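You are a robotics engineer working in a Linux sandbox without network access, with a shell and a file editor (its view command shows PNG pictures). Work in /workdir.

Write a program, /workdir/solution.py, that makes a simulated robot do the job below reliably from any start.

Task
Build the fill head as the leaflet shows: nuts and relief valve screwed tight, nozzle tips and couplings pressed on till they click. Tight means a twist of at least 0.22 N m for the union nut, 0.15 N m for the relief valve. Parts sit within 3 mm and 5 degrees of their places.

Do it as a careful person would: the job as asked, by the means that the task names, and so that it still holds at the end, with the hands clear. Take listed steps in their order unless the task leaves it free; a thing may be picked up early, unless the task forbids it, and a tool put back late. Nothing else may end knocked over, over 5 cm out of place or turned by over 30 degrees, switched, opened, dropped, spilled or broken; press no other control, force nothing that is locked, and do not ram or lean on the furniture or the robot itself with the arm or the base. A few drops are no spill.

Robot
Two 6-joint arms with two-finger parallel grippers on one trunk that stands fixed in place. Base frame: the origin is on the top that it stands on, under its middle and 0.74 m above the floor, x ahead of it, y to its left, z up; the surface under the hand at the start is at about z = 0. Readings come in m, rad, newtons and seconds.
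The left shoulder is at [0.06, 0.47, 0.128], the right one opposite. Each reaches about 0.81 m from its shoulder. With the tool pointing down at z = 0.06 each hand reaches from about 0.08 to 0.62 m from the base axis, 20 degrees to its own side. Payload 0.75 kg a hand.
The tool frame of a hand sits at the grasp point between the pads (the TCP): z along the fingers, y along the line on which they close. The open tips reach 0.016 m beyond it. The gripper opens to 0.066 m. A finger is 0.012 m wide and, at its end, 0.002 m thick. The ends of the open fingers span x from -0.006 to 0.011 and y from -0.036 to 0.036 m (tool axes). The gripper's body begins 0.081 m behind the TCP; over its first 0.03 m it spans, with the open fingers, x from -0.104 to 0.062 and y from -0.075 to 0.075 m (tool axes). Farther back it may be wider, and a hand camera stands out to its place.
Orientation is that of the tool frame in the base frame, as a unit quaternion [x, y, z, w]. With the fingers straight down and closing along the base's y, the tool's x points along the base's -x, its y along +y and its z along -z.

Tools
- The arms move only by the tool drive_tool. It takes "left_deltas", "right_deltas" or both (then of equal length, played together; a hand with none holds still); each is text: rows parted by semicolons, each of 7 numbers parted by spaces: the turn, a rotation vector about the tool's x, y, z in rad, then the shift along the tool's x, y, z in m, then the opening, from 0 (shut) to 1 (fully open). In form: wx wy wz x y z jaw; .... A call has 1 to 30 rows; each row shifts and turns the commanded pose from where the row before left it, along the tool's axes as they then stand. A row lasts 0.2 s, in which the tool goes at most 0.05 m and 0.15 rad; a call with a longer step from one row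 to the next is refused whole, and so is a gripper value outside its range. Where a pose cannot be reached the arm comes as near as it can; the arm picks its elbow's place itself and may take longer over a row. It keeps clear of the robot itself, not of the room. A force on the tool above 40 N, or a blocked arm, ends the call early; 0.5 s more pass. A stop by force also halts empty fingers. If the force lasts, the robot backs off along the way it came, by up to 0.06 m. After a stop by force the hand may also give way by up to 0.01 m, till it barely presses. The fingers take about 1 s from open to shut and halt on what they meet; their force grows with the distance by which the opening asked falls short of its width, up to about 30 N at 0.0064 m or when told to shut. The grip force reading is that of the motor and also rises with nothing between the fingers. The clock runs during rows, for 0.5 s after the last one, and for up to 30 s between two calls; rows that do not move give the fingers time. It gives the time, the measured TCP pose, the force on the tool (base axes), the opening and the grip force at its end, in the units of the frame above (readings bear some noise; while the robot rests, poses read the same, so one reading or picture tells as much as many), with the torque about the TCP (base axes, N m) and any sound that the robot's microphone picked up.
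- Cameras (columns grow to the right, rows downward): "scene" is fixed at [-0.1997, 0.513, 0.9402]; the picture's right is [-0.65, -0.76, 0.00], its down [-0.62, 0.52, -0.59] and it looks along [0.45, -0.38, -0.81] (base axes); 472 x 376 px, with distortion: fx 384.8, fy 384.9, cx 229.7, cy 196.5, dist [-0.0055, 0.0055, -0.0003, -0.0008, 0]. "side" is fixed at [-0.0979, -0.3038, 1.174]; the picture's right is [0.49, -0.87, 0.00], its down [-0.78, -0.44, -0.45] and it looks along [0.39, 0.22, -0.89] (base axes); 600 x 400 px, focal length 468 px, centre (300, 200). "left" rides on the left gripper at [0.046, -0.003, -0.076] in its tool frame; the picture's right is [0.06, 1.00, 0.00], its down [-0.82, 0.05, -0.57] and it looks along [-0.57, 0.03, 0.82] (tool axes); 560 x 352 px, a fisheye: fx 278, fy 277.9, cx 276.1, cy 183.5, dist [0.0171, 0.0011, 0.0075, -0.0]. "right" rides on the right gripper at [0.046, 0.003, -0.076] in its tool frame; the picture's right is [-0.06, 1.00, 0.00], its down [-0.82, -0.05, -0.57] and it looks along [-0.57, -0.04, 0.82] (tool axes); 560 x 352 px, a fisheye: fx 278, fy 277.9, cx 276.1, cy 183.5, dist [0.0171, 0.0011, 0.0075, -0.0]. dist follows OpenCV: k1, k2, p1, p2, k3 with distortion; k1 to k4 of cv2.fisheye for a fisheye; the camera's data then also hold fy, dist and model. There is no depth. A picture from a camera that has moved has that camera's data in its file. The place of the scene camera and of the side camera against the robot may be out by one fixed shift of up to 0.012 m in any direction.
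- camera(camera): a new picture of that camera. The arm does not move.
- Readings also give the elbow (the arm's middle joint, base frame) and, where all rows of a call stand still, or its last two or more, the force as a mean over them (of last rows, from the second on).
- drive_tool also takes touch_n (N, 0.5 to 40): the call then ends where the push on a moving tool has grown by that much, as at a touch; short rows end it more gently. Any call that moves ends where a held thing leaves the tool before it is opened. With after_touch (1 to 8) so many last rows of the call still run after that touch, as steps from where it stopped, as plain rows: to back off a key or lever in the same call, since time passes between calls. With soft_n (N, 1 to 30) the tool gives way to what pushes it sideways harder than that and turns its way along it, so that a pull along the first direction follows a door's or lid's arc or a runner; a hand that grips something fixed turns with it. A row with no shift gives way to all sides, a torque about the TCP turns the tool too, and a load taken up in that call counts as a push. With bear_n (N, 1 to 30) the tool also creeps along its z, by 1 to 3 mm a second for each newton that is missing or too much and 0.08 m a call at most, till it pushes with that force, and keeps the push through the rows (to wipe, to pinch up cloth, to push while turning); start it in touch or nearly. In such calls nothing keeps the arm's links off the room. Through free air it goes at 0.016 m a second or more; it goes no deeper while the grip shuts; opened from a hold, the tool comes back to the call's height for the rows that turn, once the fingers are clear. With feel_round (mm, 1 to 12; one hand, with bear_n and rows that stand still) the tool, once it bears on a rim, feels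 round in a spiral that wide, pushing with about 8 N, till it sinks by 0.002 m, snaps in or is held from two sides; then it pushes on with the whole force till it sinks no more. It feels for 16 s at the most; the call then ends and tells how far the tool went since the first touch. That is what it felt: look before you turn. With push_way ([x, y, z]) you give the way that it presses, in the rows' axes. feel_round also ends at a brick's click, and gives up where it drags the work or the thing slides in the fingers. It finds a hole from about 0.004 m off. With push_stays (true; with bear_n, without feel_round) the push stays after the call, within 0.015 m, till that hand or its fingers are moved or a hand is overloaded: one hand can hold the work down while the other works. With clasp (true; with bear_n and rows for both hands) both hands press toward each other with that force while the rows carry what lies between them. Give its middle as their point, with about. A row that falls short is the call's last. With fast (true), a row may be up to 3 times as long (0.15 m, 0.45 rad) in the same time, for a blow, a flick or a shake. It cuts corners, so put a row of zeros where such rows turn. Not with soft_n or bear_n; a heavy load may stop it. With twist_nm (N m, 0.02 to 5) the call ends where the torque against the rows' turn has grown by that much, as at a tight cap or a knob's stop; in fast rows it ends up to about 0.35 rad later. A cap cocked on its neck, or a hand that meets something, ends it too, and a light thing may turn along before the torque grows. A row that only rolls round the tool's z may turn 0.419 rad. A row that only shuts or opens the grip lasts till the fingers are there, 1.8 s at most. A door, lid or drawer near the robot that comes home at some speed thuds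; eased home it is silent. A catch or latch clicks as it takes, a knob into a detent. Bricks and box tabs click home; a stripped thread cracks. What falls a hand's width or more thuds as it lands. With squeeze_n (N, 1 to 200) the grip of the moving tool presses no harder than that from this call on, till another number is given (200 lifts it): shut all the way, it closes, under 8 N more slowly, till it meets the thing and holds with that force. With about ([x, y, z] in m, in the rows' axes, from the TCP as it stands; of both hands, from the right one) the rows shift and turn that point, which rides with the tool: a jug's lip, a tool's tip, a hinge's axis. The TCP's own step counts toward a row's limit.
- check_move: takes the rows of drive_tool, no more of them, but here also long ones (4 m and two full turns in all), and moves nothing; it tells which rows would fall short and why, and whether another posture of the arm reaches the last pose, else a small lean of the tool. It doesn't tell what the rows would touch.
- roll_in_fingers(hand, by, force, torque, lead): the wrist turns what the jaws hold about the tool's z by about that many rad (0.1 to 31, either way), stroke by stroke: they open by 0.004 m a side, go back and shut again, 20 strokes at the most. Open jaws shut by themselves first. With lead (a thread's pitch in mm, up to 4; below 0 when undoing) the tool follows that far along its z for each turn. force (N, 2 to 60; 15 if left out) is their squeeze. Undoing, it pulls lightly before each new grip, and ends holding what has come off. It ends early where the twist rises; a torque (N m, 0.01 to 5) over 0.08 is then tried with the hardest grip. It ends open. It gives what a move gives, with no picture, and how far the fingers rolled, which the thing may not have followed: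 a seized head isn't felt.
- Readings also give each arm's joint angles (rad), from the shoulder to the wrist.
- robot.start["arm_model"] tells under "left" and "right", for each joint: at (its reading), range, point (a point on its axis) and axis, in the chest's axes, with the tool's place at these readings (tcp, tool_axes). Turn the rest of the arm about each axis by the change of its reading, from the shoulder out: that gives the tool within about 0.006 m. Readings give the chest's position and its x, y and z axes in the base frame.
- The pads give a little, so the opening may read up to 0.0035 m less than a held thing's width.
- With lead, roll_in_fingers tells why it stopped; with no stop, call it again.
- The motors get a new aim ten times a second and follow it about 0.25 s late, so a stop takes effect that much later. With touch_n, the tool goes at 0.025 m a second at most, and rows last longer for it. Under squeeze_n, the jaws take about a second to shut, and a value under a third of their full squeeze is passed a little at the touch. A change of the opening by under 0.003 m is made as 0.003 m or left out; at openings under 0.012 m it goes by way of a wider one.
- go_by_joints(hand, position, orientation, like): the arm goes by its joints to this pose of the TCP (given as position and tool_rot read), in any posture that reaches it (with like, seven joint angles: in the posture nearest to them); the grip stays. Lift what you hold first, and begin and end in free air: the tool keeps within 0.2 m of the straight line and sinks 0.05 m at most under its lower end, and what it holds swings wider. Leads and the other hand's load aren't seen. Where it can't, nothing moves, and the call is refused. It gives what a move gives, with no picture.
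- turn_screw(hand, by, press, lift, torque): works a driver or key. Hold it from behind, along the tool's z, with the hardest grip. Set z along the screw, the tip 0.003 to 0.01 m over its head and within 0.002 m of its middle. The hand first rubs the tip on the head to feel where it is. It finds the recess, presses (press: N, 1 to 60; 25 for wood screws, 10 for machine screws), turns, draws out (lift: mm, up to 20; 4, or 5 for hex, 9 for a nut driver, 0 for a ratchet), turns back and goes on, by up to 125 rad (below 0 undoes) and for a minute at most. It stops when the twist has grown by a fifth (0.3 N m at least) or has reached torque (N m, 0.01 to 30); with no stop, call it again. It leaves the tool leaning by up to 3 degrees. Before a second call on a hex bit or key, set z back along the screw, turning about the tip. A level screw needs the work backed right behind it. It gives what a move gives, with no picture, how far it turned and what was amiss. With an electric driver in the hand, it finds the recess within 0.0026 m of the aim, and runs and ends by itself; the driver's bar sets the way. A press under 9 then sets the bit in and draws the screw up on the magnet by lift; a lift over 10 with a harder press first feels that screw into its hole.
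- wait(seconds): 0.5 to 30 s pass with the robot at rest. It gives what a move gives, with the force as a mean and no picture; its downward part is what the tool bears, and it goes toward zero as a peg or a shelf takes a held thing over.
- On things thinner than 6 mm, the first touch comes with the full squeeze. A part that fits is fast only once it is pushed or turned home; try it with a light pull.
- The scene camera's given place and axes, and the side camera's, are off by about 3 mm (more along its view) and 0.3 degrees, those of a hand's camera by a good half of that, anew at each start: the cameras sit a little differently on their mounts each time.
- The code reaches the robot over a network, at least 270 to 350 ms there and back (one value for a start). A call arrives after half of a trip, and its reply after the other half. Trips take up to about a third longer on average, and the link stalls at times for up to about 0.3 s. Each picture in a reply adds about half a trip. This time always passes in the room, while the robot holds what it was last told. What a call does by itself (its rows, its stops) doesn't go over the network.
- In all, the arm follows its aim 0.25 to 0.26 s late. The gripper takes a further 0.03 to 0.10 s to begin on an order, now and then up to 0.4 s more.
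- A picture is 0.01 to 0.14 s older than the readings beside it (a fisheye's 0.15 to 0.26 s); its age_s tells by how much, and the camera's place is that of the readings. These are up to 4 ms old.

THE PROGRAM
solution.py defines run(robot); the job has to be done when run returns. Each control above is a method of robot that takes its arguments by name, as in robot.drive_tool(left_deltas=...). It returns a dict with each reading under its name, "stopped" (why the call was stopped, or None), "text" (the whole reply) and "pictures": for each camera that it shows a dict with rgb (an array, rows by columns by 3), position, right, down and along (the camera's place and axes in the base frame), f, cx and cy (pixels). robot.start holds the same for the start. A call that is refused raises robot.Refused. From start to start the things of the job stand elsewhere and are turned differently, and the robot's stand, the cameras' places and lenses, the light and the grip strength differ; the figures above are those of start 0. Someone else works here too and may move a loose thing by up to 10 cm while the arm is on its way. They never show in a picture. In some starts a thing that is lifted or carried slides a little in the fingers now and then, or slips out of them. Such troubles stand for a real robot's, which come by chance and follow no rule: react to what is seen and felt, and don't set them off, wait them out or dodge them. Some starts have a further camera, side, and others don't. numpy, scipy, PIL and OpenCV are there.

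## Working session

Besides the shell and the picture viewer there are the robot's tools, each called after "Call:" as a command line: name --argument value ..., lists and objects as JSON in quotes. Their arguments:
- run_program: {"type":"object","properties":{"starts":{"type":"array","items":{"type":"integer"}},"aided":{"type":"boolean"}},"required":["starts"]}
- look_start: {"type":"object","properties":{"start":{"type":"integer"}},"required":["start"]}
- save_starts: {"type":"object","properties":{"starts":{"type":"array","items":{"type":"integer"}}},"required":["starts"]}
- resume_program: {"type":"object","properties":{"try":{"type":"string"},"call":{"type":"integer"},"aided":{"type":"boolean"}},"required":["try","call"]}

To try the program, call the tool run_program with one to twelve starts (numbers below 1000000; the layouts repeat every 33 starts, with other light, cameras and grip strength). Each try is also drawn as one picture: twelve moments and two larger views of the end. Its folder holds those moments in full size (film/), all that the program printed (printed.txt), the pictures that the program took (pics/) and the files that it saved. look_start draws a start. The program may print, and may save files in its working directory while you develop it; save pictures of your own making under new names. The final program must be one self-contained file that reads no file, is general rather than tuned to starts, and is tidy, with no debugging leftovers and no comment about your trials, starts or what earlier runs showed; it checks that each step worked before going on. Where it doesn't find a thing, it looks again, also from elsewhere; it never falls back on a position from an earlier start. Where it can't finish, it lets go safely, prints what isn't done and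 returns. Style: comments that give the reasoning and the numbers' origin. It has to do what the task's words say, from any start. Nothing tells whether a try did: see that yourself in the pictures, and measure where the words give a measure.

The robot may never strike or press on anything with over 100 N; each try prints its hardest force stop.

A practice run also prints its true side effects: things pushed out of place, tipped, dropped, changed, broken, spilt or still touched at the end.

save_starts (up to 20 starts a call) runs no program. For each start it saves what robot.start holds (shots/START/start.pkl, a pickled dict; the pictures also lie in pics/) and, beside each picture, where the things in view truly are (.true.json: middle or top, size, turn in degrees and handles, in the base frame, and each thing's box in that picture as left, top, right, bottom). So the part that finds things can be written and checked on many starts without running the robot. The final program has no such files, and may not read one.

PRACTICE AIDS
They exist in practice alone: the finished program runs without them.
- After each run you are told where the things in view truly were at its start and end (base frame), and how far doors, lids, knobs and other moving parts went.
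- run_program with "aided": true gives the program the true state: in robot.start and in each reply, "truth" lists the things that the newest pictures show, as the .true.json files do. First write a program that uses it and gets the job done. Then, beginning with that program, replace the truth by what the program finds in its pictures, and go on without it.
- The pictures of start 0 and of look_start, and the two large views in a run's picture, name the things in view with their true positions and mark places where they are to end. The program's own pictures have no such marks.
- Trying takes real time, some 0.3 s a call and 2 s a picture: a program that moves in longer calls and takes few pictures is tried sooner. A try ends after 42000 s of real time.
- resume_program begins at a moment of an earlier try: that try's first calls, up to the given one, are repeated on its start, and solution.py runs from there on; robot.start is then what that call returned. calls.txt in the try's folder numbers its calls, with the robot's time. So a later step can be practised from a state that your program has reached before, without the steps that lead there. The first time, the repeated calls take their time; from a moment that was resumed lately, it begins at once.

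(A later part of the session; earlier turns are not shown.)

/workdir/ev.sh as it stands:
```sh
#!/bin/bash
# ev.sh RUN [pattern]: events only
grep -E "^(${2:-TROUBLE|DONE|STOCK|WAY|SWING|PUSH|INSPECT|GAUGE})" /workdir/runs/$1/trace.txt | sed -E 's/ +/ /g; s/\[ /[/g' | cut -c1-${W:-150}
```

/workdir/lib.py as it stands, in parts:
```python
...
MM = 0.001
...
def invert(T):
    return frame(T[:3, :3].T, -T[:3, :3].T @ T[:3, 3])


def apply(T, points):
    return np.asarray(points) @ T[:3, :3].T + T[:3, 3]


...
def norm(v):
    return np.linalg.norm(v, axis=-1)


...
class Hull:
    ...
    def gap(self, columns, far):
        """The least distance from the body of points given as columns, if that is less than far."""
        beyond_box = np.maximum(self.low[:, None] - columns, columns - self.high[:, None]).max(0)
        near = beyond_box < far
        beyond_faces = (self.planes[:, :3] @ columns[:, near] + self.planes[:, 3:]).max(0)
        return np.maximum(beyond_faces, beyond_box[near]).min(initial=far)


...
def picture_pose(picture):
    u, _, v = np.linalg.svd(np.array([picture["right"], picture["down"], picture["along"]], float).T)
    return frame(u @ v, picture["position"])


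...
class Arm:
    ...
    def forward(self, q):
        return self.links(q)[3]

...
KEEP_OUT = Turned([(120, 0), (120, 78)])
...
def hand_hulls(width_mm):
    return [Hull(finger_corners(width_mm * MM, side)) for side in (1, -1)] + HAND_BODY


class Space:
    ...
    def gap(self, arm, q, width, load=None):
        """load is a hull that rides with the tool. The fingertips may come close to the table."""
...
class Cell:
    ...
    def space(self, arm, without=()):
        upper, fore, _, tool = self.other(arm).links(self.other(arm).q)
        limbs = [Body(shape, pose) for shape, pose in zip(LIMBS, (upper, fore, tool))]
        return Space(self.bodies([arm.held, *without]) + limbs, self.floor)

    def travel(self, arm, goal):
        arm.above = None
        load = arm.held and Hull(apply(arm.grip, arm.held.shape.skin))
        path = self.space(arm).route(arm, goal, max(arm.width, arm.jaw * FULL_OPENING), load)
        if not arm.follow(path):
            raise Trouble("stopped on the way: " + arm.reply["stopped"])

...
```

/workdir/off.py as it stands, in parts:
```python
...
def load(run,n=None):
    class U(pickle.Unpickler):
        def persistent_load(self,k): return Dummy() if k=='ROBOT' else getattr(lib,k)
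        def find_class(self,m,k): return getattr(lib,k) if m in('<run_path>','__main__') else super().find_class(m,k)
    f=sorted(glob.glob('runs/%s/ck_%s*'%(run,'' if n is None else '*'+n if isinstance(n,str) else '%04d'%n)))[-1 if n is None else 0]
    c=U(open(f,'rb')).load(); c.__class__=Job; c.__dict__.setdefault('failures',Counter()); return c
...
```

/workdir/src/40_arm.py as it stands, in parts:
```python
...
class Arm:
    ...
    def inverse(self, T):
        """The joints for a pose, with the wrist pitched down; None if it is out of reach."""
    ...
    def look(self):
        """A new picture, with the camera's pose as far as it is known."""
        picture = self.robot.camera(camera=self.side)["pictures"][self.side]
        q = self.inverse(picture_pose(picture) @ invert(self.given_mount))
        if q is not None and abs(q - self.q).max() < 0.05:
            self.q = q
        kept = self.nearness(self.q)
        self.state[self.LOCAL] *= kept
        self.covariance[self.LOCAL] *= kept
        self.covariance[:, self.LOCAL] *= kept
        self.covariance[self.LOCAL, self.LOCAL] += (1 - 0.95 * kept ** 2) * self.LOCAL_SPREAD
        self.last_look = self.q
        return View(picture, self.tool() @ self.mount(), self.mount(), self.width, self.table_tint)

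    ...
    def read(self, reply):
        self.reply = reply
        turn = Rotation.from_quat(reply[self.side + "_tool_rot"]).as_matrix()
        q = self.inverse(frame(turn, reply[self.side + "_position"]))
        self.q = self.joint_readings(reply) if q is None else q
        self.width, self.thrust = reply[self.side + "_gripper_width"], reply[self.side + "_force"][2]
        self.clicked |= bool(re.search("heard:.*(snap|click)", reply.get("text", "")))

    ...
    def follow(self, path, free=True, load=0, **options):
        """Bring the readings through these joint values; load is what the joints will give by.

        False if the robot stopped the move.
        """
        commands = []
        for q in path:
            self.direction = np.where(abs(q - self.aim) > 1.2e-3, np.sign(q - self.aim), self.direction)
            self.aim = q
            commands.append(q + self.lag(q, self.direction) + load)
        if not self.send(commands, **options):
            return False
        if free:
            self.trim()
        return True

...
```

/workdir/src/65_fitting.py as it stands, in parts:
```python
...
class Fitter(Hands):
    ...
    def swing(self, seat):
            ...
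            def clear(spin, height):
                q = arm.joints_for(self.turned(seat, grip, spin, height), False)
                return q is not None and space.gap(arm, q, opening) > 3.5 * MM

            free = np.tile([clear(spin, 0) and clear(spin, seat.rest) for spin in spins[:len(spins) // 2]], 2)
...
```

View /workdir/runs/039_start8/film.png

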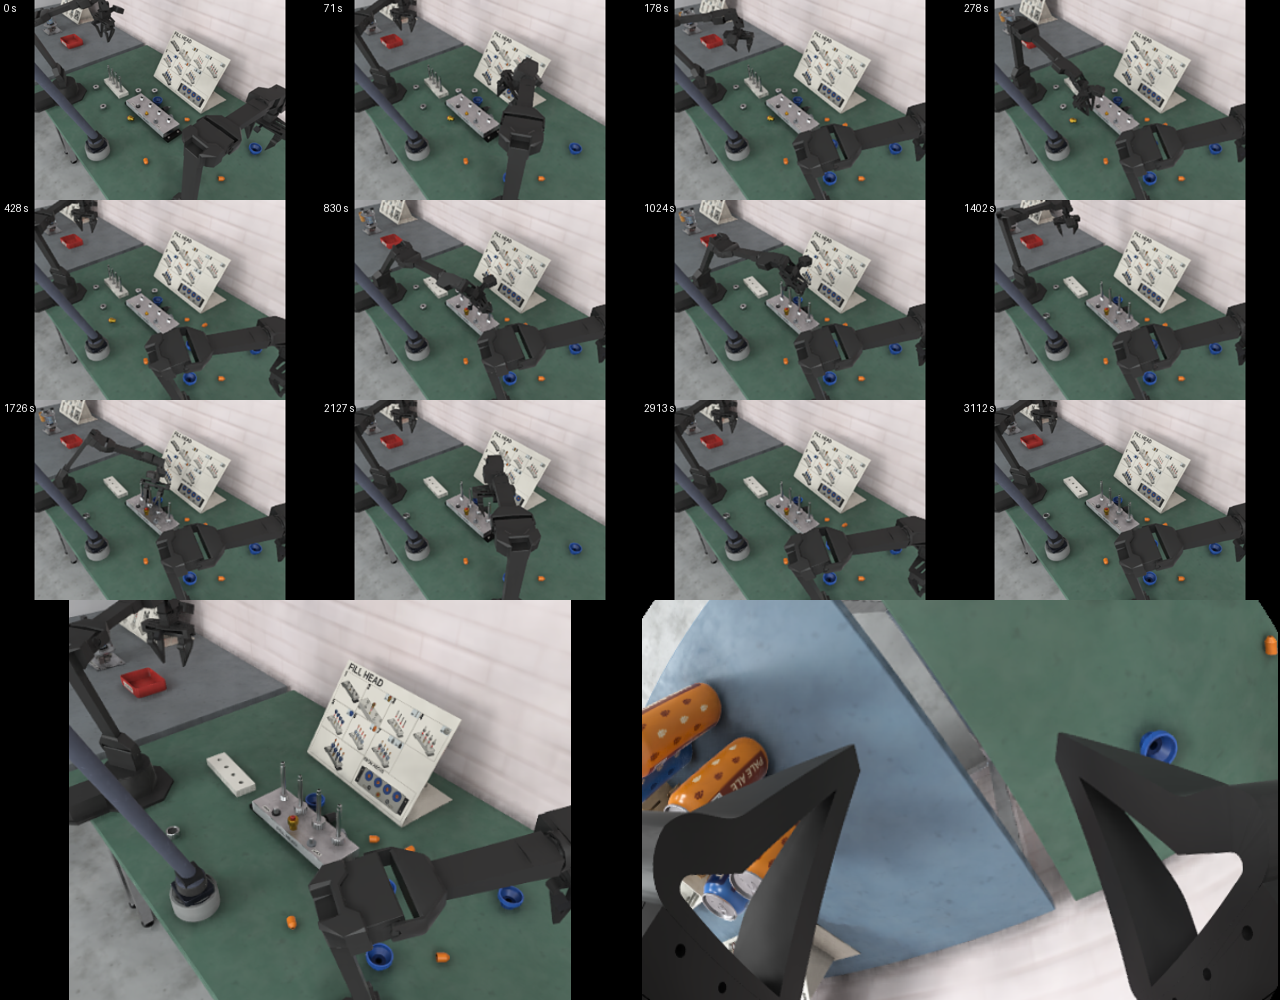

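```bash
cd /workdir; ./ev.sh 039_start8 "TROUBLE|DONE|STOCK|WAY|SINK|INSPECT" | head -48; grep -n "part union nut" runs/039_start8/trace.txt | head -12; n=$(grep -n -m1 "slipped" runs/039_start8/trace.txt | cut -d: -f1); sed -n "$((n-12)),$((n+2))p" runs/039_start8/trace.txt | cut -c1-330; grep -h "out of reach" runs/039_start6/trace.txt | cut -c1-520 | head -4
```

```text
STOCK 109 263s cpu 14 mem 266 views 14..48 missing [] rack 1 leaflet 2
WAY relief valve [214. 71. 12.] l76(1.6+0.5) > r-62(1.4+1.6)
TROUBLE the relief valve is not where it was < sight_loose take bring step assemble
STOCK 186 444s cpu 22 mem 274 views 50..85 missing [] rack 1 leaflet 2
WAY relief valve [136. 116. 12.] l45(2.3+1.2)
SINK relief valve True 0.0 of 0.0 F5
DONE relief valve 243 614s cpu 24 mem 274
WAY fill tube 4 [294. 277. 65.] l-25(0.6+0.9)
SINK fill tube False 10.4 of 0.0 F4
SINK fill tube True 1.5 of 0.0 F3
DONE fill tube 4 277 668s cpu 26 mem 274
WAY fill tube 3 [298. 321. 66.] l-12(0.4+0.5)
SINK fill tube True 2.6 of 0.0 F3
DONE fill tube 3 304 712s cpu 27 mem 274
WAY fill tube 2 [302. 365. 66.] l-12(0.3+0.3)
SINK fill tube True 0.3 of 0.0 F13
DONE fill tube 2 328 752s cpu 29 mem 274
WAY fill tube 1 [306. 410. 66.] l-12(0.3+0.3)
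SINK fill tube True 0.5 of 0.0 F16
DONE fill tube 1 345 782s cpu 30 mem 274
WAY union nut 4 [447. 171. 9.] l-37(1.7+1.6)
SINK union nut True 0.5 of 0.0 F6
DONE union nut 4 418 998s cpu 35 mem 274
WAY union nut 3 [376. 229. 9.] l-25(1.3+1.5)
SINK union nut True 0.3 of 0.0 F10
DONE union nut 3 572 1324s cpu 40 mem 274
WAY union nut 2 [154. 235. 9.] l-25(1.4+1.5)
TROUBLE the union nut has slipped out of the fingers < check_load send follow travel go_to
STOCK 656 1516s cpu 53 mem 276 views 152..187 missing [] rack 1 leaflet 2
WAY union nut 2 [54. 225. 9.] NONE
WAY union nut 2 [209. 411. 10.] l37(1.1+2.4)
SINK union nut False 3.4 of 0.0 F8
SINK union nut True 0.1 of 0.0 F6
DONE union nut 2 794 1844s cpu 66 mem 276
WAY union nut 1 [54. 225. 9.] NONE
WAY clearing None
TROUBLE there is no union nut that a hand can bring < next_leg bring step assemble run
STOCK 868 2021s cpu 84 mem 279 views 207..242 missing [] rack 1 leaflet 2
WAY union nut 1 [54. 225. 10.] NONE
WAY clearing None
TROUBLE there is no union nut that a hand can bring < next_leg bring step assemble run
STOCK 942 2202s cpu 102 mem 279 views 243..278 missing [] rack 1 leaflet 2
WAY union nut 1 [54. 225. 10.] NONE
WAY clearing None
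TROUBLE there is no union nut that a hand can bring < next_leg bring step assemble run
STOCK 1016 2384s cpu 120 mem 327 views 279..314 missing [] rack 1 leaflet 2
WAY union nut 1 [54. 225. 10.] NONE
WAY clearing None
255:   part union nut [154. 235.   9.] tilt 0 shade 1.56
257:   part union nut [376. 229.   9.] tilt 0 shade 1.96
259:   part union nut [209. 410.   9.] tilt 0 shade 1.79
260:   part union nut [447. 171.   9.] tilt 0 shade 2.04
414:   part union nut [154. 235.   9.] tilt 0 shade 1.56
416:   part union nut [376. 229.   9.] tilt 0 shade 1.96
418:   part union nut [209. 411.   9.] tilt 0 shade 1.79
419:   part union nut [447. 171.   9.] tilt 0 shade 2.04
1096:   part union nut [209. 411.  10.] tilt 0 shade 1.79
1103:   part union nut [ 54. 225.   9.] tilt 179 shade 0.75
1399:   part union nut [ 54. 225.  10.] tilt 178 shade 0.75
1522:   part union nut [ 54. 225.  10.] tilt 178 shade 0.75
  572 1324s l [324 -17 190] off [-0.9 -1.7 -1.5] w42.5 g0 F [-1  1 -6] Mz -0.12 
DONE union nut 3 572 1324s cpu 40 mem 274
=== checkpoint 572 union nut 3
WAY union nut 2 [154. 235.   9.] l-25(1.4+1.5)
  573 1329s l [153 233  63] off [-0.3 -0.7  0.5] w42.5 g0 F [ 1 -2  4] Mz 0.08 
    v150 sight_manifold n10 sh0.67 q0.73 d [ 1.   1.1 -1. ] ax [-0.1 -0.1 -0. ]
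    v150 sight_loose n57 sh0.85 q0.83 d [ 0.5  0.5 -0.6] ax [-0.1  0.1  0. ]
  575 1332s l [154 234  27] off [-0.5  0.   0.4] w42.5 g0 F [-1 -2  4] Mz 0.10 
  576 1333s l [154 235  23] off [-0.4  1.   0.1] w42.5 g0 F [-1  1  3] Mz 0.06 
  577 1334s l [154 235  22] off [-0.3  1.1 -0.1] w32.4 g32 F [-1  2  6] Mz -0.04 
  578 1337s l [154 233  63] off [-0.6 -1.   0.7] w32.4 g32 F [ 0  1 -7] Mz -0.07 
    v151 held n58 q0.86/0.86 pad [-0.3  0.1 -0.2] lean -0.1 
TROUBLE the union nut has slipped out of the fingers < check_load send follow travel go_to
  580 1340s l [182 181 145] off [0. 0. 0.] w0.0 g24 F [ 1 -4  2] Mz 0.07 stopped in row 4 (left hand): the held thing left the tool; the commanded pose is now the measured one
=== checkpoint 580 trouble
  1114 2512s r [ 214 -517   26] off [0. 0. 0.] w27.5 g0 F [ 1 -1  6] Mz 0.03 right hand out of reach, approached as far as the arm can: row 3 (row 3: the arm would meet the robot's body; short by 0.004 m and 0.017 rad)
  1190 2696s r [ 217 -514   68] off [0. 0. 0.] w27.9 g0 F [ 6 -5 -2] Mz 0.07 right hand out of reach, approached as far as the arm can: row 18 (row 18: the arm would meet the robot's body; short by 0.007 m and 0.052 rad)
  1265 2881s r [ 216 -520   67] off [0. 0. 0.] w22.7 g0 F [ 5 -5 -1] Mz 0.08 right hand out of reach, approached as far as the arm can: row 12 (row 12: the arm would meet the robot's body; short by 0.008 m and 0.035 rad)
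```

```bash
cd /workdir; for r in runs/035* runs/038* runs/039*; do echo "== $r $(grep -c '^DONE' $r/trace.txt) SLID $(grep -c SLID $r/trace.txt)"; grep -h "^TROUBLE" $r/trace.txt | cut -c9-110 | sort | uniq -c; done; cat dv.py | head -40; cat sk.py; cat pu.py
```

```text
== runs/035_start0 0 SLID 0
== runs/038_start1 19 SLID 1
== runs/038_start2 19 SLID 10
== runs/038_start3 0 SLID 0
      1 the relief valve has slipped out of the fingers < check_load send follow travel go_to
      1 the relief valve is not where it was < sight_loose take bring step assemble
      6 there is no relief valve that a hand can bring < bring step assemble run run
== runs/038_start4 12 SLID 0
     11 no free way for the right arm < route travel go_to lay_down put_down
      2 the union nut has slipped out of the fingers < check_load send follow glide take
      1 the union nut is not where it was < sight_loose take bring step assemble
== runs/039_start3 14 SLID 0
      8 out of the right arm's reach < go_to press step assemble run
== runs/039_start4 19 SLID 4
      1 the union nut has slipped out of the fingers < check_load send follow glide take
== runs/039_start5 19 SLID 0
      1 the coupling is not where it was < sight_loose lay_down put_down bring step
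== runs/039_start6 19 SLID 7
      1 out of the right arm's reach < glide sink insert fit bring
      1 the nozzle tip 1 is stuck above its seat < step assemble run run <module>
      1 the right arm would meet the robot's own body < send follow home_in take bring
      2 the right arm would meet the robot's own body < send follow travel go_to take
      1 the union nut has slipped out of the fingers < check_load send follow travel go_to
      1 the union nut is not where it was < sight_loose take bring step assemble
== runs/039_start7 19 SLID 5
      1 the grey coupling on GAS doesn't go on < insert fit bring step assemble
== runs/039_start8 8 SLID 1
      1 the relief valve is not where it was < sight_loose take bring step assemble
      1 the union nut has slipped out of the fingers < check_load send follow travel go_to
      8 there is no union nut that a hand can bring < next_leg bring step assemble run
from lib import *
import pickle,util,time,sys
np.set_printoptions(linewidth=200,suppress=True,precision=2)
def pic(e): return cv2.imdecode(e['png'],1) if 'png' in e else cv2.imread(e['file'])
def mkview(e):
    rgb=pic(e)
    v=View(dict(rgb=rgb,f=e['focal'][0],fy=e['focal'][1],cx=e['centre'][0],cy=e['centre'][1],dist=e['bend'][:-1][::-1]),e['pose'],e['mount'],e['width'],e.get('tint'))
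    v.e=e; return v
def dots(im,uv,c,r=0,k=1):
    for p in uv:
        p=(int(round((p[0]+.5)*k-.5)),int(round((p[1]+.5)*k-.5))); cv2.circle(im,p,r,c,-1)
    return im
def rect(v,o,ex,ey,xr,yr,k=6,ticks=True):
    """picture resampled on the plane o+x*ex+y*ey (mm ranges), k px/mm, y up"""
    x,y=np.meshgrid(np.arange(xr[0],xr[1],1/k),np.arange(yr[1],yr[0],-1/k))
    uv=v.pixels(o+(x[...,None]*ex+y[...,None]*ey)*1e-3).astype(np.float32)
    im=np.clip(cv2.remap(v.rgb,uv,None,cv2.INTER_CUBIC),0,255).astype(np.uint8)
    if ticks:
        for a in range(-200,200,5):
            for b in range(-200,200,5):
                u,w=int((a-xr[0])*k),int((yr[1]-b)*k)
                if 0<=u<im.shape[1]-1 and 0<=w<im.shape[0]-1: im[w:w+2,u:u+2]=(255,0,255) if a%10 or b%10 else (255,255,0) if a and b else (255,0,0)
    return im
import re,sys
for run in sys.argv[2:]:
    L=open('runs/%s/trace.txt'%run).read().split('\n'); way=''; mv=[]
    for i,l in enumerate(L):
        if l.startswith('WAY') and 'NONE' not in l: way=re.sub(r'\[.*\]|WAY|nozzle|coupling on|\(.*?\)','',l).replace('  ',' '); new=True
        m=re.match(r'  (\d+) \S+ (\w) \[(.*?)\] off \[(.*?)\] w(\S+) g(\d+) F \[(.*?)\]',l)
        if m: mv.append((m[1],[float(v) for v in m[3].split()],[float(v) for v in m[4].split()],[int(v) for v in m[7].split()]))
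        if l.startswith('SINK') and re.search(sys.argv[1],l) and 'of -1' not in l and ('False' in l or not new or 'coupling' in l):
            if new: print(run[4:],way)
            new=False; print('    ',mv[-1][0],l.split(' of ')[0][-10:],'at',mv[-1][1],'off',[p[2] for p in mv[-3:]],'F',[p[3][2] for p in mv[-3:]])
import re,sys
for run in sys.argv[1:]:
    L=open('runs/%s/trace.txt'%run).read().split('\n'); way=''
    for i,l in enumerate(L):
        if l.startswith('WAY'): way=l
        if l.startswith('PUSH'):
            j=i-2; seq=[]
            while j>0 and re.match(r'  \d',L[j]) and len(seq)<13: seq.append(L[j]); j-=1
            seq=seq[::-1]; P=[]
            for s in seq:
                m=re.match(r'  (\d+) \S+ (\w) \[(.*?)\] off \[(.*?)\] w(\S+) g(\d+) F \[(.*?)\]',s); P.append((m[1],m[2],[float(v) for v in m[3].split()],[float(v) for v in m[4].split()],float(m[5]),int(m[6]),[int(v) for v in m[7].split()]))
            print(run[4:],P[0][0],re.sub(r'\[.*\]|WAY|nozzle|coupling on','',way)[:24].replace('  ',' '),l[13:14],'w%.0f g%d'%P[0][4:6],'z',[int(P[0][2][2]-p[2][2]) for p in P[1:]],'F',[p[6][2] for p in P[1:]],'lat',[round((p[3][0]**2+p[3][1]**2)**.5,1) for p in (P[0],P[len(P)//2],P[-1])])
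```

```bash
cd /workdir; for s in 3 4 5 6 7 8; do r=039_start$s; echo == $r; awk '/^SWING/{c++} c==1 && /^  [0-9]/{print} /^DONE relief/{exit}' runs/$r/trace.txt | sed -E 's/ +/ /g; s/\[ /[/g' | awk '{printf "%s%s|%s,%s,%s|%s  ", "", $6, $8,$9,$10, $11} END{print ""}' | tr -d '[]' | cut -c1-700; done
```

```text
== 039_start3
271|0.8,-1.1,0.9|w35.7  98|-0.8,0.7,-0.5|w34.0  94|-1.5,0.7,-2.8|w34.0  83|-1.,-1.6,1.6|w34.0  77|-0.9,0.4,-4.3|w34.0  76|-0.5,0.1,-5.|  92|2.3,-2.3,9.7|w34.4  90|1.1,-1.3,9.6|w24.6  95|0.8,-1.2,13.2|w34.4  92|1.2,-1.,13.7|w10.7  93|0.,0.,0.|w32.5  93|-0.4,-3.,15.4|w10.7  77|3.1,1.3,-1.2|w33.8  77|0.,0.,0.|w24.8  83|1.2,-0.7,3.8|w33.6  73|0.,0.,0.|w23.1  86|-0.9,-2.4,7.6|w34.2  85|0.,0.,0.|w24.8  79|0.5,-0.8,0.6|w33.6  100|0.5,1.2,1.2|w33.6  
== 039_start4
99|0.8,-3.5,0.7|w32.6  110|1.8,-0.1,13.3|w32.6  92|0.3,3.1,9.8|w32.6  82|-0.6,0.1,-0.|  81|-0.7,-0.3,-0.2|w24.8  86|-0.5,1.4,4.5|w33.7  84|-0.8,0.8,3.7|w24.8  85|-0.1,-0.3,3.5|w33.7  83|-0.9,-0.3,3.8|w24.8  77|0.7,0.1,-3.|  77|0.,0.,0.|w24.8  76|0.3,1.,-2.7|w33.7  75|0.,0.,0.|w24.5  87|1.2,1.6,8.9|w33.7  95|0.1,-0.2,-3.3|w33.7  
== 039_start5
271|1.,-1.5,1.|  100|-3.1,-3.1,1.2|w33.9  94|-0.,-0.2,-2.9|w33.9  83|0.6,0.2,1.3|w33.9  79|1.,1.5,-2.7|w33.9  77|0.3,0.6,-3.8|w24.8  80|2.,0.4,-1.5|w33.6  78|-0.,0.6,-1.|  82|1.5,-0.6,1.8|w33.6  79|0.4,0.1,1.2|w24.8  81|-0.2,-1.1,1.4|w33.6  79|0.,0.,0.|w24.8  79|-0.6,-1.9,1.|  78|0.,0.,0.|w24.8  78|0.3,-0.4,-0.3|w33.6  98|0.6,-0.3,-0.9|w33.6  
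== 039_start6
101|0.2,2.2,2.3|w35.4  97|0.8,-0.3,0.3|w35.4  82|0.2,0.2,0.|  79|-0.5,-1.3,-3.1|w35.4  77|0.1,-1.7,-3.2|w24.4  82|1.4,1.7,0.9|w34.5  80|0.6,1.5,0.7|w24.6  81|0.5,0.7,1.4|w34.5  79|0.3,-0.6,1.5|w24.6  80|-0.,0.2,0.9|w33.7  78|0.,0.,0.|w24.6  79|-0.6,1.6,1.7|w33.7  78|0.,0.,0.|w24.6  78|-0.,1.8,0.8|w33.7  97|-0.5,-0.4,-1.2|w33.7  
== 039_start7
99|-1.5,-1.,0.8|w35.6  95|-2.1,-0.1,-1.6|w35.6  84|0.1,-1.6,2.6|w35.6  77|-0.3,1.4,-5.2|w35.6  76|-1.6,1.,-4.9|w24.8  78|1.4,-0.6,-3.1|w33.7  77|0.1,-0.6,-2.3|w24.8  83|0.6,-1.3,2.4|w33.7  80|0.,-0.4,2.6|w24.8  83|-0.2,0.2,4.|  81|0.,0.,0.|w24.8  79|1.6,-1.5,1.1|w33.7  78|0.,0.,0.|w24.8  77|0.5,-0.1,-0.|  97|-0.2,0.,-1.|  
== 039_start8
100|-4.2,-0.1,1.7|w35.9  93|-1.4,1.4,-3.8|w35.9  84|1.3,-0.2,1.8|w35.9  79|1.5,1.,-2.9|w35.9  78|-0.4,0.5,-2.5|w24.6  82|2.,-1.6,1.1|w33.5  81|1.7,-1.4,1.5|w24.6  82|1.3,-0.4,2.|  80|0.4,-0.1,1.7|w24.6  81|0.7,-0.1,1.3|w33.5  79|0.,0.,0.|w24.6  80|0.1,-1.,2.1|w33.5  79|0.,0.,0.|w24.6  78|2.,-0.8,0.2|w33.5  98|0.,-0.2,-0.7|w33.5  
```

```bash
cd /workdir; ./ev.sh 039_start6 "TROUBLE|WAY|DONE" | sed -n '/nozzle tip 2/,/DONE nozzle tip 1/p' | head -20; cat > t22.py <<'E'
from off import *
run='039_start6'; L=pickle.load(open('runs/%s/log.pkl'%run,'rb')); c=load(run); arm=c.arms[1]
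for m in L['moves']:
    if m['n'] in (1113,1114,1190,1265) or (m['side']=='right' and m['w']>0.015 and norm((arm.forward(m['q'])[:3,3]-arm.shoulder)[:2])<0.17):
        T=arm.forward(m['q']); barred=apply(invert(T),KEEP_OUT.skin+arm.shoulder*[1,1,0]).T.copy()
        print(m['n'],m['ok'],m['q'],(T[:3,3]-arm.shoulder*[1,1,0])*1e3,'z',T[:3,2],'x',T[:3,0],[round(h.gap(barred,.1)*1e3) for h in hand_hulls(round(m['w']*1e3))])
E
python t22.py | cut -c1-220
```

```text
WAY nozzle tip 2 [339. -537. 8.] r90(1.2+1.2) > l-52(2.6+2.6) > r0(0.7+1.6)
WAY nozzle tip 2 [179. 1. 10.] l-52(3.0+2.6) > r0(0.7+1.6)
WAY nozzle tip 2 [100. -99. 12.] r0(0.7+1.6)
DONE nozzle tip 2 1468 3333s cpu 156 mem 367
WAY nozzle tip 1 [475. -528. 12.] r37(2.0+1.9) > l-12(1.1+1.2)
WAY nozzle tip 1 [100. -101. 12.] l-12(1.1+1.2)
TROUBLE the nozzle tip 1 is stuck above its seat < step assemble run run <module>
DONE nozzle tip 1 1571 3516s cpu 165 mem 367
1108 True [-0.76 -0.27  2.56  0.43  1.23  0.84] [155.1 -39.   63. ] z [ 0.04  0.5  -0.86] x [0.24 0.83 0.5 ] [48, 10, 38, 34, 50, 47, 48]
1110 True [-0.76 -0.15  2.61  0.46  1.09  0.75] [156.  -38.5  29.7] z [ 0.04  0.51 -0.86] x [0.23 0.83 0.5 ] [52, 4, 13, 16, 33, 31, 30]
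1111 True [-0.75 -0.16  2.61  0.47  1.08  0.75] [156.9 -38.2  29.5] z [ 0.05  0.5  -0.86] x [0.22 0.84 0.5 ] [53, 5, 13, 17, 33, 32, 29]
1112 True [-0.75 -0.16  2.61  0.47  1.08  0.75] [157.1 -38.4  29.4] z [ 0.05  0.5  -0.86] x [0.22 0.84 0.5 ] [53, 5, 13, 17, 33, 32, 29]
1113 True [-0.75 -0.16  2.61  0.47  1.08  0.75] [157.3 -38.7  29.4] z [ 0.05  0.5  -0.87] x [0.22 0.84 0.49] [54, 5, 12, 17, 33, 32, 29]
1114 None [-0.75 -0.16  2.61  0.47  1.08  0.75] [156.9 -38.7  29.6] z [ 0.05  0.5  -0.87] x [0.22 0.84 0.49] [54, 5, 13, 17, 33, 32, 30]
1115 True [-0.75 -0.27  2.57  0.43  1.22  0.82] [154.4 -37.9  59.4] z [ 0.04  0.5  -0.87] x [0.22 0.84 0.49] [48, 8, 35, 33, 46, 45, 45]
1190 None [-0.72 -0.29  2.54  0.42  1.26 -2.2 ] [159.4 -36.9  71.4] z [ 0.03  0.5  -0.87] x [-0.28 -0.83 -0.48] [16, 49, 42, 48, 45, 72, 54]
1265 None [-0.55 -0.4   2.56  0.24  1.15  1.12] [156.7 -45.3  67.9] z [-0.02  0.26 -0.96] x [0.21 0.94 0.25] [49, 19, 56, 60, 59, 68, 75]
1340 True [ 0.06 -0.41  2.59 -0.32  1.13  2.05] [157.  -46.9  67.1] z [-0.12 -0.29 -0.95] x [ 0.24  0.92 -0.31] [53, 17, 47, 51, 46, 71, 61]
1342 True [ 0.07 -0.31  2.67 -0.36  0.95  2.14] [153.3 -47.4  28.6] z [-0.11 -0.3  -0.95] x [ 0.24  0.92 -0.32] [51, 3, 16, 19, 30, 40, 30]
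1343 True [ 0.07 -0.3   2.66 -0.36  0.96  2.14] [154.3 -46.7  29.1] z [-0.12 -0.3  -0.95] x [ 0.24  0.92 -0.32] [51, 4, 17, 20, 31, 39, 31]
1344 True [ 0.07 -0.29  2.67 -0.37  0.93  2.15] [153.9 -46.9  25. ] z [-0.12 -0.3  -0.95] x [ 0.24  0.92 -0.32] [51, 3, 12, 17, 31, 38, 28]
1345 True [ 0.07 -0.29  2.67 -0.37  0.94  2.15] [153.2 -46.6  24.6] z [-0.12 -0.3  -0.95] x [ 0.24  0.92 -0.32] [48, 6, 12, 17, 30, 37, 28]
1346 True [ 0.07 -0.41  2.6  -0.32  1.13  2.07] [153.9 -45.4  65.3] z [-0.13 -0.29 -0.95] x [ 0.24  0.92 -0.32] [46, 16, 45, 50, 45, 69, 59]
```

```bash
cd /workdir; for r in runs/038* runs/039*; do echo "== $r"; awk '/^WAY/{w=$2" "$3" "$4} /SLID/{print "  ",w,$0} /slipped/{print "  ",w,"SLIPPED",prev} {prev=$0}' $r/trace.txt | sed -E 's/ +/ /g; s/\[ /[/g' | cut -c1-130; done
```

```text
== runs/038_start1
 nozzle tip 2 v186 held n26 q0.31/0.46 pad [-0.9 0.1 1.7] lean -0.0 SLID
== runs/038_start2
 grey coupling on v218 held n19 q0.16/0.40 SLID
 grey coupling on v219 held n15 q0.15/0.40 SLID
 grey coupling on v220 held n19 q0.13/0.39 SLID
 grey coupling on v221 held n19 q0.14/0.39 SLID
 grey coupling on v222 held n13 q0.15/0.38 SLID
 grey coupling on v223 held n16 q0.14/0.38 SLID
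 grey coupling on v224 held n19 q0.15/0.35 SLID
 grey coupling on v225 held n16 q0.15/0.38 SLID
 grey coupling on v226 held n21 q0.16/0.38 SLID
 black coupling on v235 held n65 q0.42/0.58 pad [0.1 0. -0.1] lean -1.0 SLID
== runs/038_start3
 relief valve [178. SLIPPED v91 held n61 q0.86/0.85 pad [-0. 0.3 0.3] lean 0.2 
== runs/038_start4
 union nut 4 SLIPPED 272 620s r [90 153 23] off [-0.5 -0.5 0.6] w33.3 g33 F [0 -1 5] Mz -0.03 
 union nut 3 SLIPPED 430 1025s l [384 266 23] off [0.3 -0.3 -0.2] w33.3 g32 F [1 0 5] Mz -0.08 
== runs/039_start3
== runs/039_start4
 fill tube 1 v75 held n72 q0.46/0.71 pad [2.5 0.1 11.2] lean -0.3 SLID
 union nut 4 SLIPPED 273 617s r [91 154 24] off [-0.1 -0. 1. ] w33.3 g33 F [1 3 7] Mz 0.07 
 union nut 1 v165 held n5 q0.10/0.81 pad [1.4 -0. 3.5] lean 0.9 SLID
 nozzle tip 4 v206 held n29 q0.36/0.58 pad [-0.5 -0.2 1.3] lean 1.9 SLID
 nozzle tip 4 v217 held n15 q0.25/0.58 pad [-0. 0.1 1.5] lean -4.8 SLID
== runs/039_start5
== runs/039_start6
 union nut 1 SLIPPED v167 held n60 q0.86/0.86 pad [0.2 0.2 -0. ] lean 0.1 
 union nut 1 v206 held n10 q0.12/0.31 SLID
 union nut 1 v207 held n10 q0.12/0.38 pad [1.5 0. 4. ] lean -6.6 SLID
 union nut 1 v208 held n25 q0.32/0.65 pad [0.9 -0. -0.1] lean 8.3 SLID
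 can bell 1 v239 held n44 q0.22/0.72 pad [-0.1 0. -0.1] lean -11.9 SLID
 nozzle tip 4 v283 held n21 q0.25/0.47 pad [-0.9 0.1 2. ] lean 2.1 SLID
 grey coupling on v448 held n10 q0.12/0.35 pad [6.6 0.5 -3.7] lean 2.1 SLID
 black coupling on v471 held n63 q0.36/0.54 pad [0.2 0.1 0.9] lean 0.1 SLID
== runs/039_start7
 grey coupling on v231 held n53 q0.33/0.51 pad [-0.2 0.1 -0.2] lean -2.0 SLID
 grey coupling on v236 held n32 q0.22/0.49 pad [-0. -0. -0.2] lean -3.9 SLID
 grey coupling on v239 held n27 q0.23/0.45 pad [-2.7 -0.5 -1. ] lean -12.0 SLID
 grey coupling on v242 held n14 q0.13/0.68 pad [2.9 0.4 0.3] lean -1.0 SLID
 grey coupling on v284 held n57 q0.36/0.71 pad [0.2 0. -1. ] lean 2.6 SLID
== runs/039_start8
 fill tube 4 v100 held n98 q0.48/0.70 pad [-0.1 0.1 2. ] lean 0.3 SLID
 union nut 2 SLIPPED v151 held n58 q0.86/0.86 pad [-0.3 0.1 -0.2] lean -0.1 
```

```bash
cd /workdir; cp -r src /tmp/src_039; python - <<'E'
import re
def sub(f,a,b):
    t=open(f).read(); assert t.count(a)==1,(f,a,t.count(a)); open(f,'w').write(t.replace(a,b))
A='src/40_arm.py'
sub(A,'''        q = self.inverse(picture_pose(picture) @ invert(self.given_mount))
        if q is not None and abs(q - self.q).max() < 0.05:
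            self.q = q
''','')
sub(A,'''        """A new picture, with the camera's pose as far as it is known."""
''','''        """A new picture. The camera's pose comes from the joints: the one sent with it is 1 to 2 mm out."""
''')
sub(A,'''        commands = []
        for q in path:
''','''        commands, travel = [], np.ptp([self.aim, *path], axis=0)
        if travel.max() > 0.8:      # in a long move, joints that stand still creep to their command
            self.direction = self.direction * (travel > 0.01)
        for q in path:
''')
F='src/65_fitting.py'
sub(F,'''                return q is not None and space.gap(arm, q, opening) > 3.5 * MM
''','''                return q is not None and q[2] > 0.6 and space.gap(arm, q, opening) > 3.5 * MM
''')
E
cat sw.py; python sw.py 039_start3 039_start4 039_start5 2>&1 | cut -c1-250 | head -30
```

```text
from off import *
for run in sys.argv[1:]:
    c=load(run,'fill_tube_1'); print(run,c.manifold[:2,3])
    for seat in c.seats[5:9]:
        p=c.candidates(seat)[0]; p.pose,p.state,seat.part=c.seat_pose(seat),'fitted',p
        kind,space=seat.kind,Space(c.bodies([seat.part])); opening,spins=kind.girth+8*MM,np.radians(np.arange(0,720,3)); out=[]
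        for arm,lean in product(c.arms,np.radians([-52,-45,-37,-30,45,52])):
            grip=grip_for(kind,Style(lean))[0]
            J=lambda spin,h: arm.joints_for(c.turned(seat,grip,spin,h),False)
            def clear(spin,h):
                q=J(spin,h); return q is not None and space.gap(arm,q,opening)>3.5*MM
            free=np.tile([clear(s,0) and clear(s,seat.rest) for s in spins[:120]],2); labels,count=label(free); seen=set()
            for run_ in (spins[labels==k+1] for k in range(count)):
                if len(run_)<5 or run_[0]<0.01 or run_[0]>6.29: continue
                e=any(all(clear(s,h) for h in np.linspace(0,seat.entry+10*MM,5)) for s in run_)
                Q=np.array([J(s,0) for s in run_]); st=[strain(q) for q in Q]
                if e: out.append((len(run_),'%s%d@%d:%d(e%.2f st%.1f)'%(arm.side[0],np.degrees(lean),np.degrees(run_.mean())%360,3*len(run_)-3,Q[:,2].min(),max(st))))
        print('  ',seat.name[-1],*[o for _,o in sorted(out)[::-1][:7]])
039_start3 [0.32 0.02]
   4 r-29@90:204(e0.97 st0.7) r-37@132:138(e0.71 st2.3) r-45@130:117(e0.69 st2.7) r45@309:114(e0.71 st2.3) r-52@124:111(e0.74 st2.5) r52@324:72(e0.71 st2.6) r-45@3:66(e1.48 st1.4)
   3 r-29@358:21(e1.29 st0.3) l-29@358:21(e1.10 st0.3) r-45@158:18(e0.51 st3.6) r45@340:15(e0.46 st4.0) r-52@157:15(e0.51 st3.8) r-37@346:15(e1.20 st0.4) l-37@346:15(e1.35 st0.3)
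   2 l-45@198:24(e0.60 st3.3) r-29@1:21(e0.81 st1.0) l45@16:21(e0.55 st3.7) l-37@190:21(e0.63 st2.8) l-29@1:21(e1.47 st0.3) l52@20:18(e0.63 st3.1) l-52@201:18(e0.66 st2.9)
   1 l-37@270:222(e0.91 st2.2) l-29@270:204(e1.11 st0.5) l45@55:123(e0.88 st1.7) l-45@235:123(e0.91 st1.7) l-52@241:117(e0.94 st1.7) l-45@357:66(e1.65 st1.4) l45@175:63(e1.69 st1.4)
039_start4 [0.26 0.07]
   4 r-29@90:204(e0.86 st0.9) r-37@135:132(e0.53 st3.7) r45@315:108(e0.54 st3.7) r-45@135:108(e0.59 st3.3) r52@310:105(e0.57 st3.5) r-52@130:105(e0.61 st3.2) r-37@18:78(e1.36 st1.1)
   3 l-45@188:42(e0.58 st3.5) l-37@179:42(e0.61 st2.9) l45@9:36(e0.61 st3.0) l-52@192:36(e0.58 st3.7) l52@13:33(e0.64 st2.9) l-29@180:24(e0.90 st0.8) r-29@358:21(e1.01 st0.6)
   2 l-45@180:60(e0.94 st2.2) l45@0:54(e0.93 st1.3) l52@6:48(e0.92 st1.5) l-52@186:48(e0.95 st1.6) l-37@179:42(e1.15 st0.7) l-29@180:24(e1.31 st0.4) l-29@1:21(e1.80 st0.4)
   1 l-29@270:204(e1.59 st0.8) l-52@226:141(e1.27 st2.0) l45@42:138(e1.31 st1.6) l-45@223:135(e1.35 st1.6) l-37@225:132(e1.46 st1.3) l52@10:75(e1.23 st0.7) l-45@357:66(e1.94 st1.5)
039_start5 [0.31 0.02]
   4 r-29@90:204(e0.96 st0.7) r-37@132:138(e0.69 st2.6) r45@309:114(e0.69 st2.4) r-45@129:114(e0.73 st2.3) r52@304:111(e0.69 st2.7) r-52@124:111(e0.72 st2.6) r-45@3:66(e1.47 st1.3)
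   3 r-29@358:21(e1.28 st0.3) l-29@358:21(e1.15 st0.3) r-45@158:18(e0.48 st3.9) r-52@157:15(e0.48 st4.0) r-37@346:15(e1.19 st0.4) l-37@346:15(e1.39 st0.3) r45@339:12(e0.58 st2.7)
   2 l-37@181:39(e0.48 st4.2) l-45@192:36(e0.52 st4.0) l52@15:30(e0.47 st4.6) l45@12:30(e0.56 st3.4) l-52@194:30(e0.53 st4.1) l-29@180:24(e0.80 st1.1) r-29@1:21(e0.80 st1.1)
   1 l-29@270:204(e1.23 st0.7) l45@40:135(e0.81 st1.9) l-45@220:135(e0.85 st2.7) l-37@225:132(e1.05 st1.3) l-52@229:123(e0.88 st1.8) l52@19:63(e0.85 st1.9) l-45@358:63(e1.68 st1.5)
```

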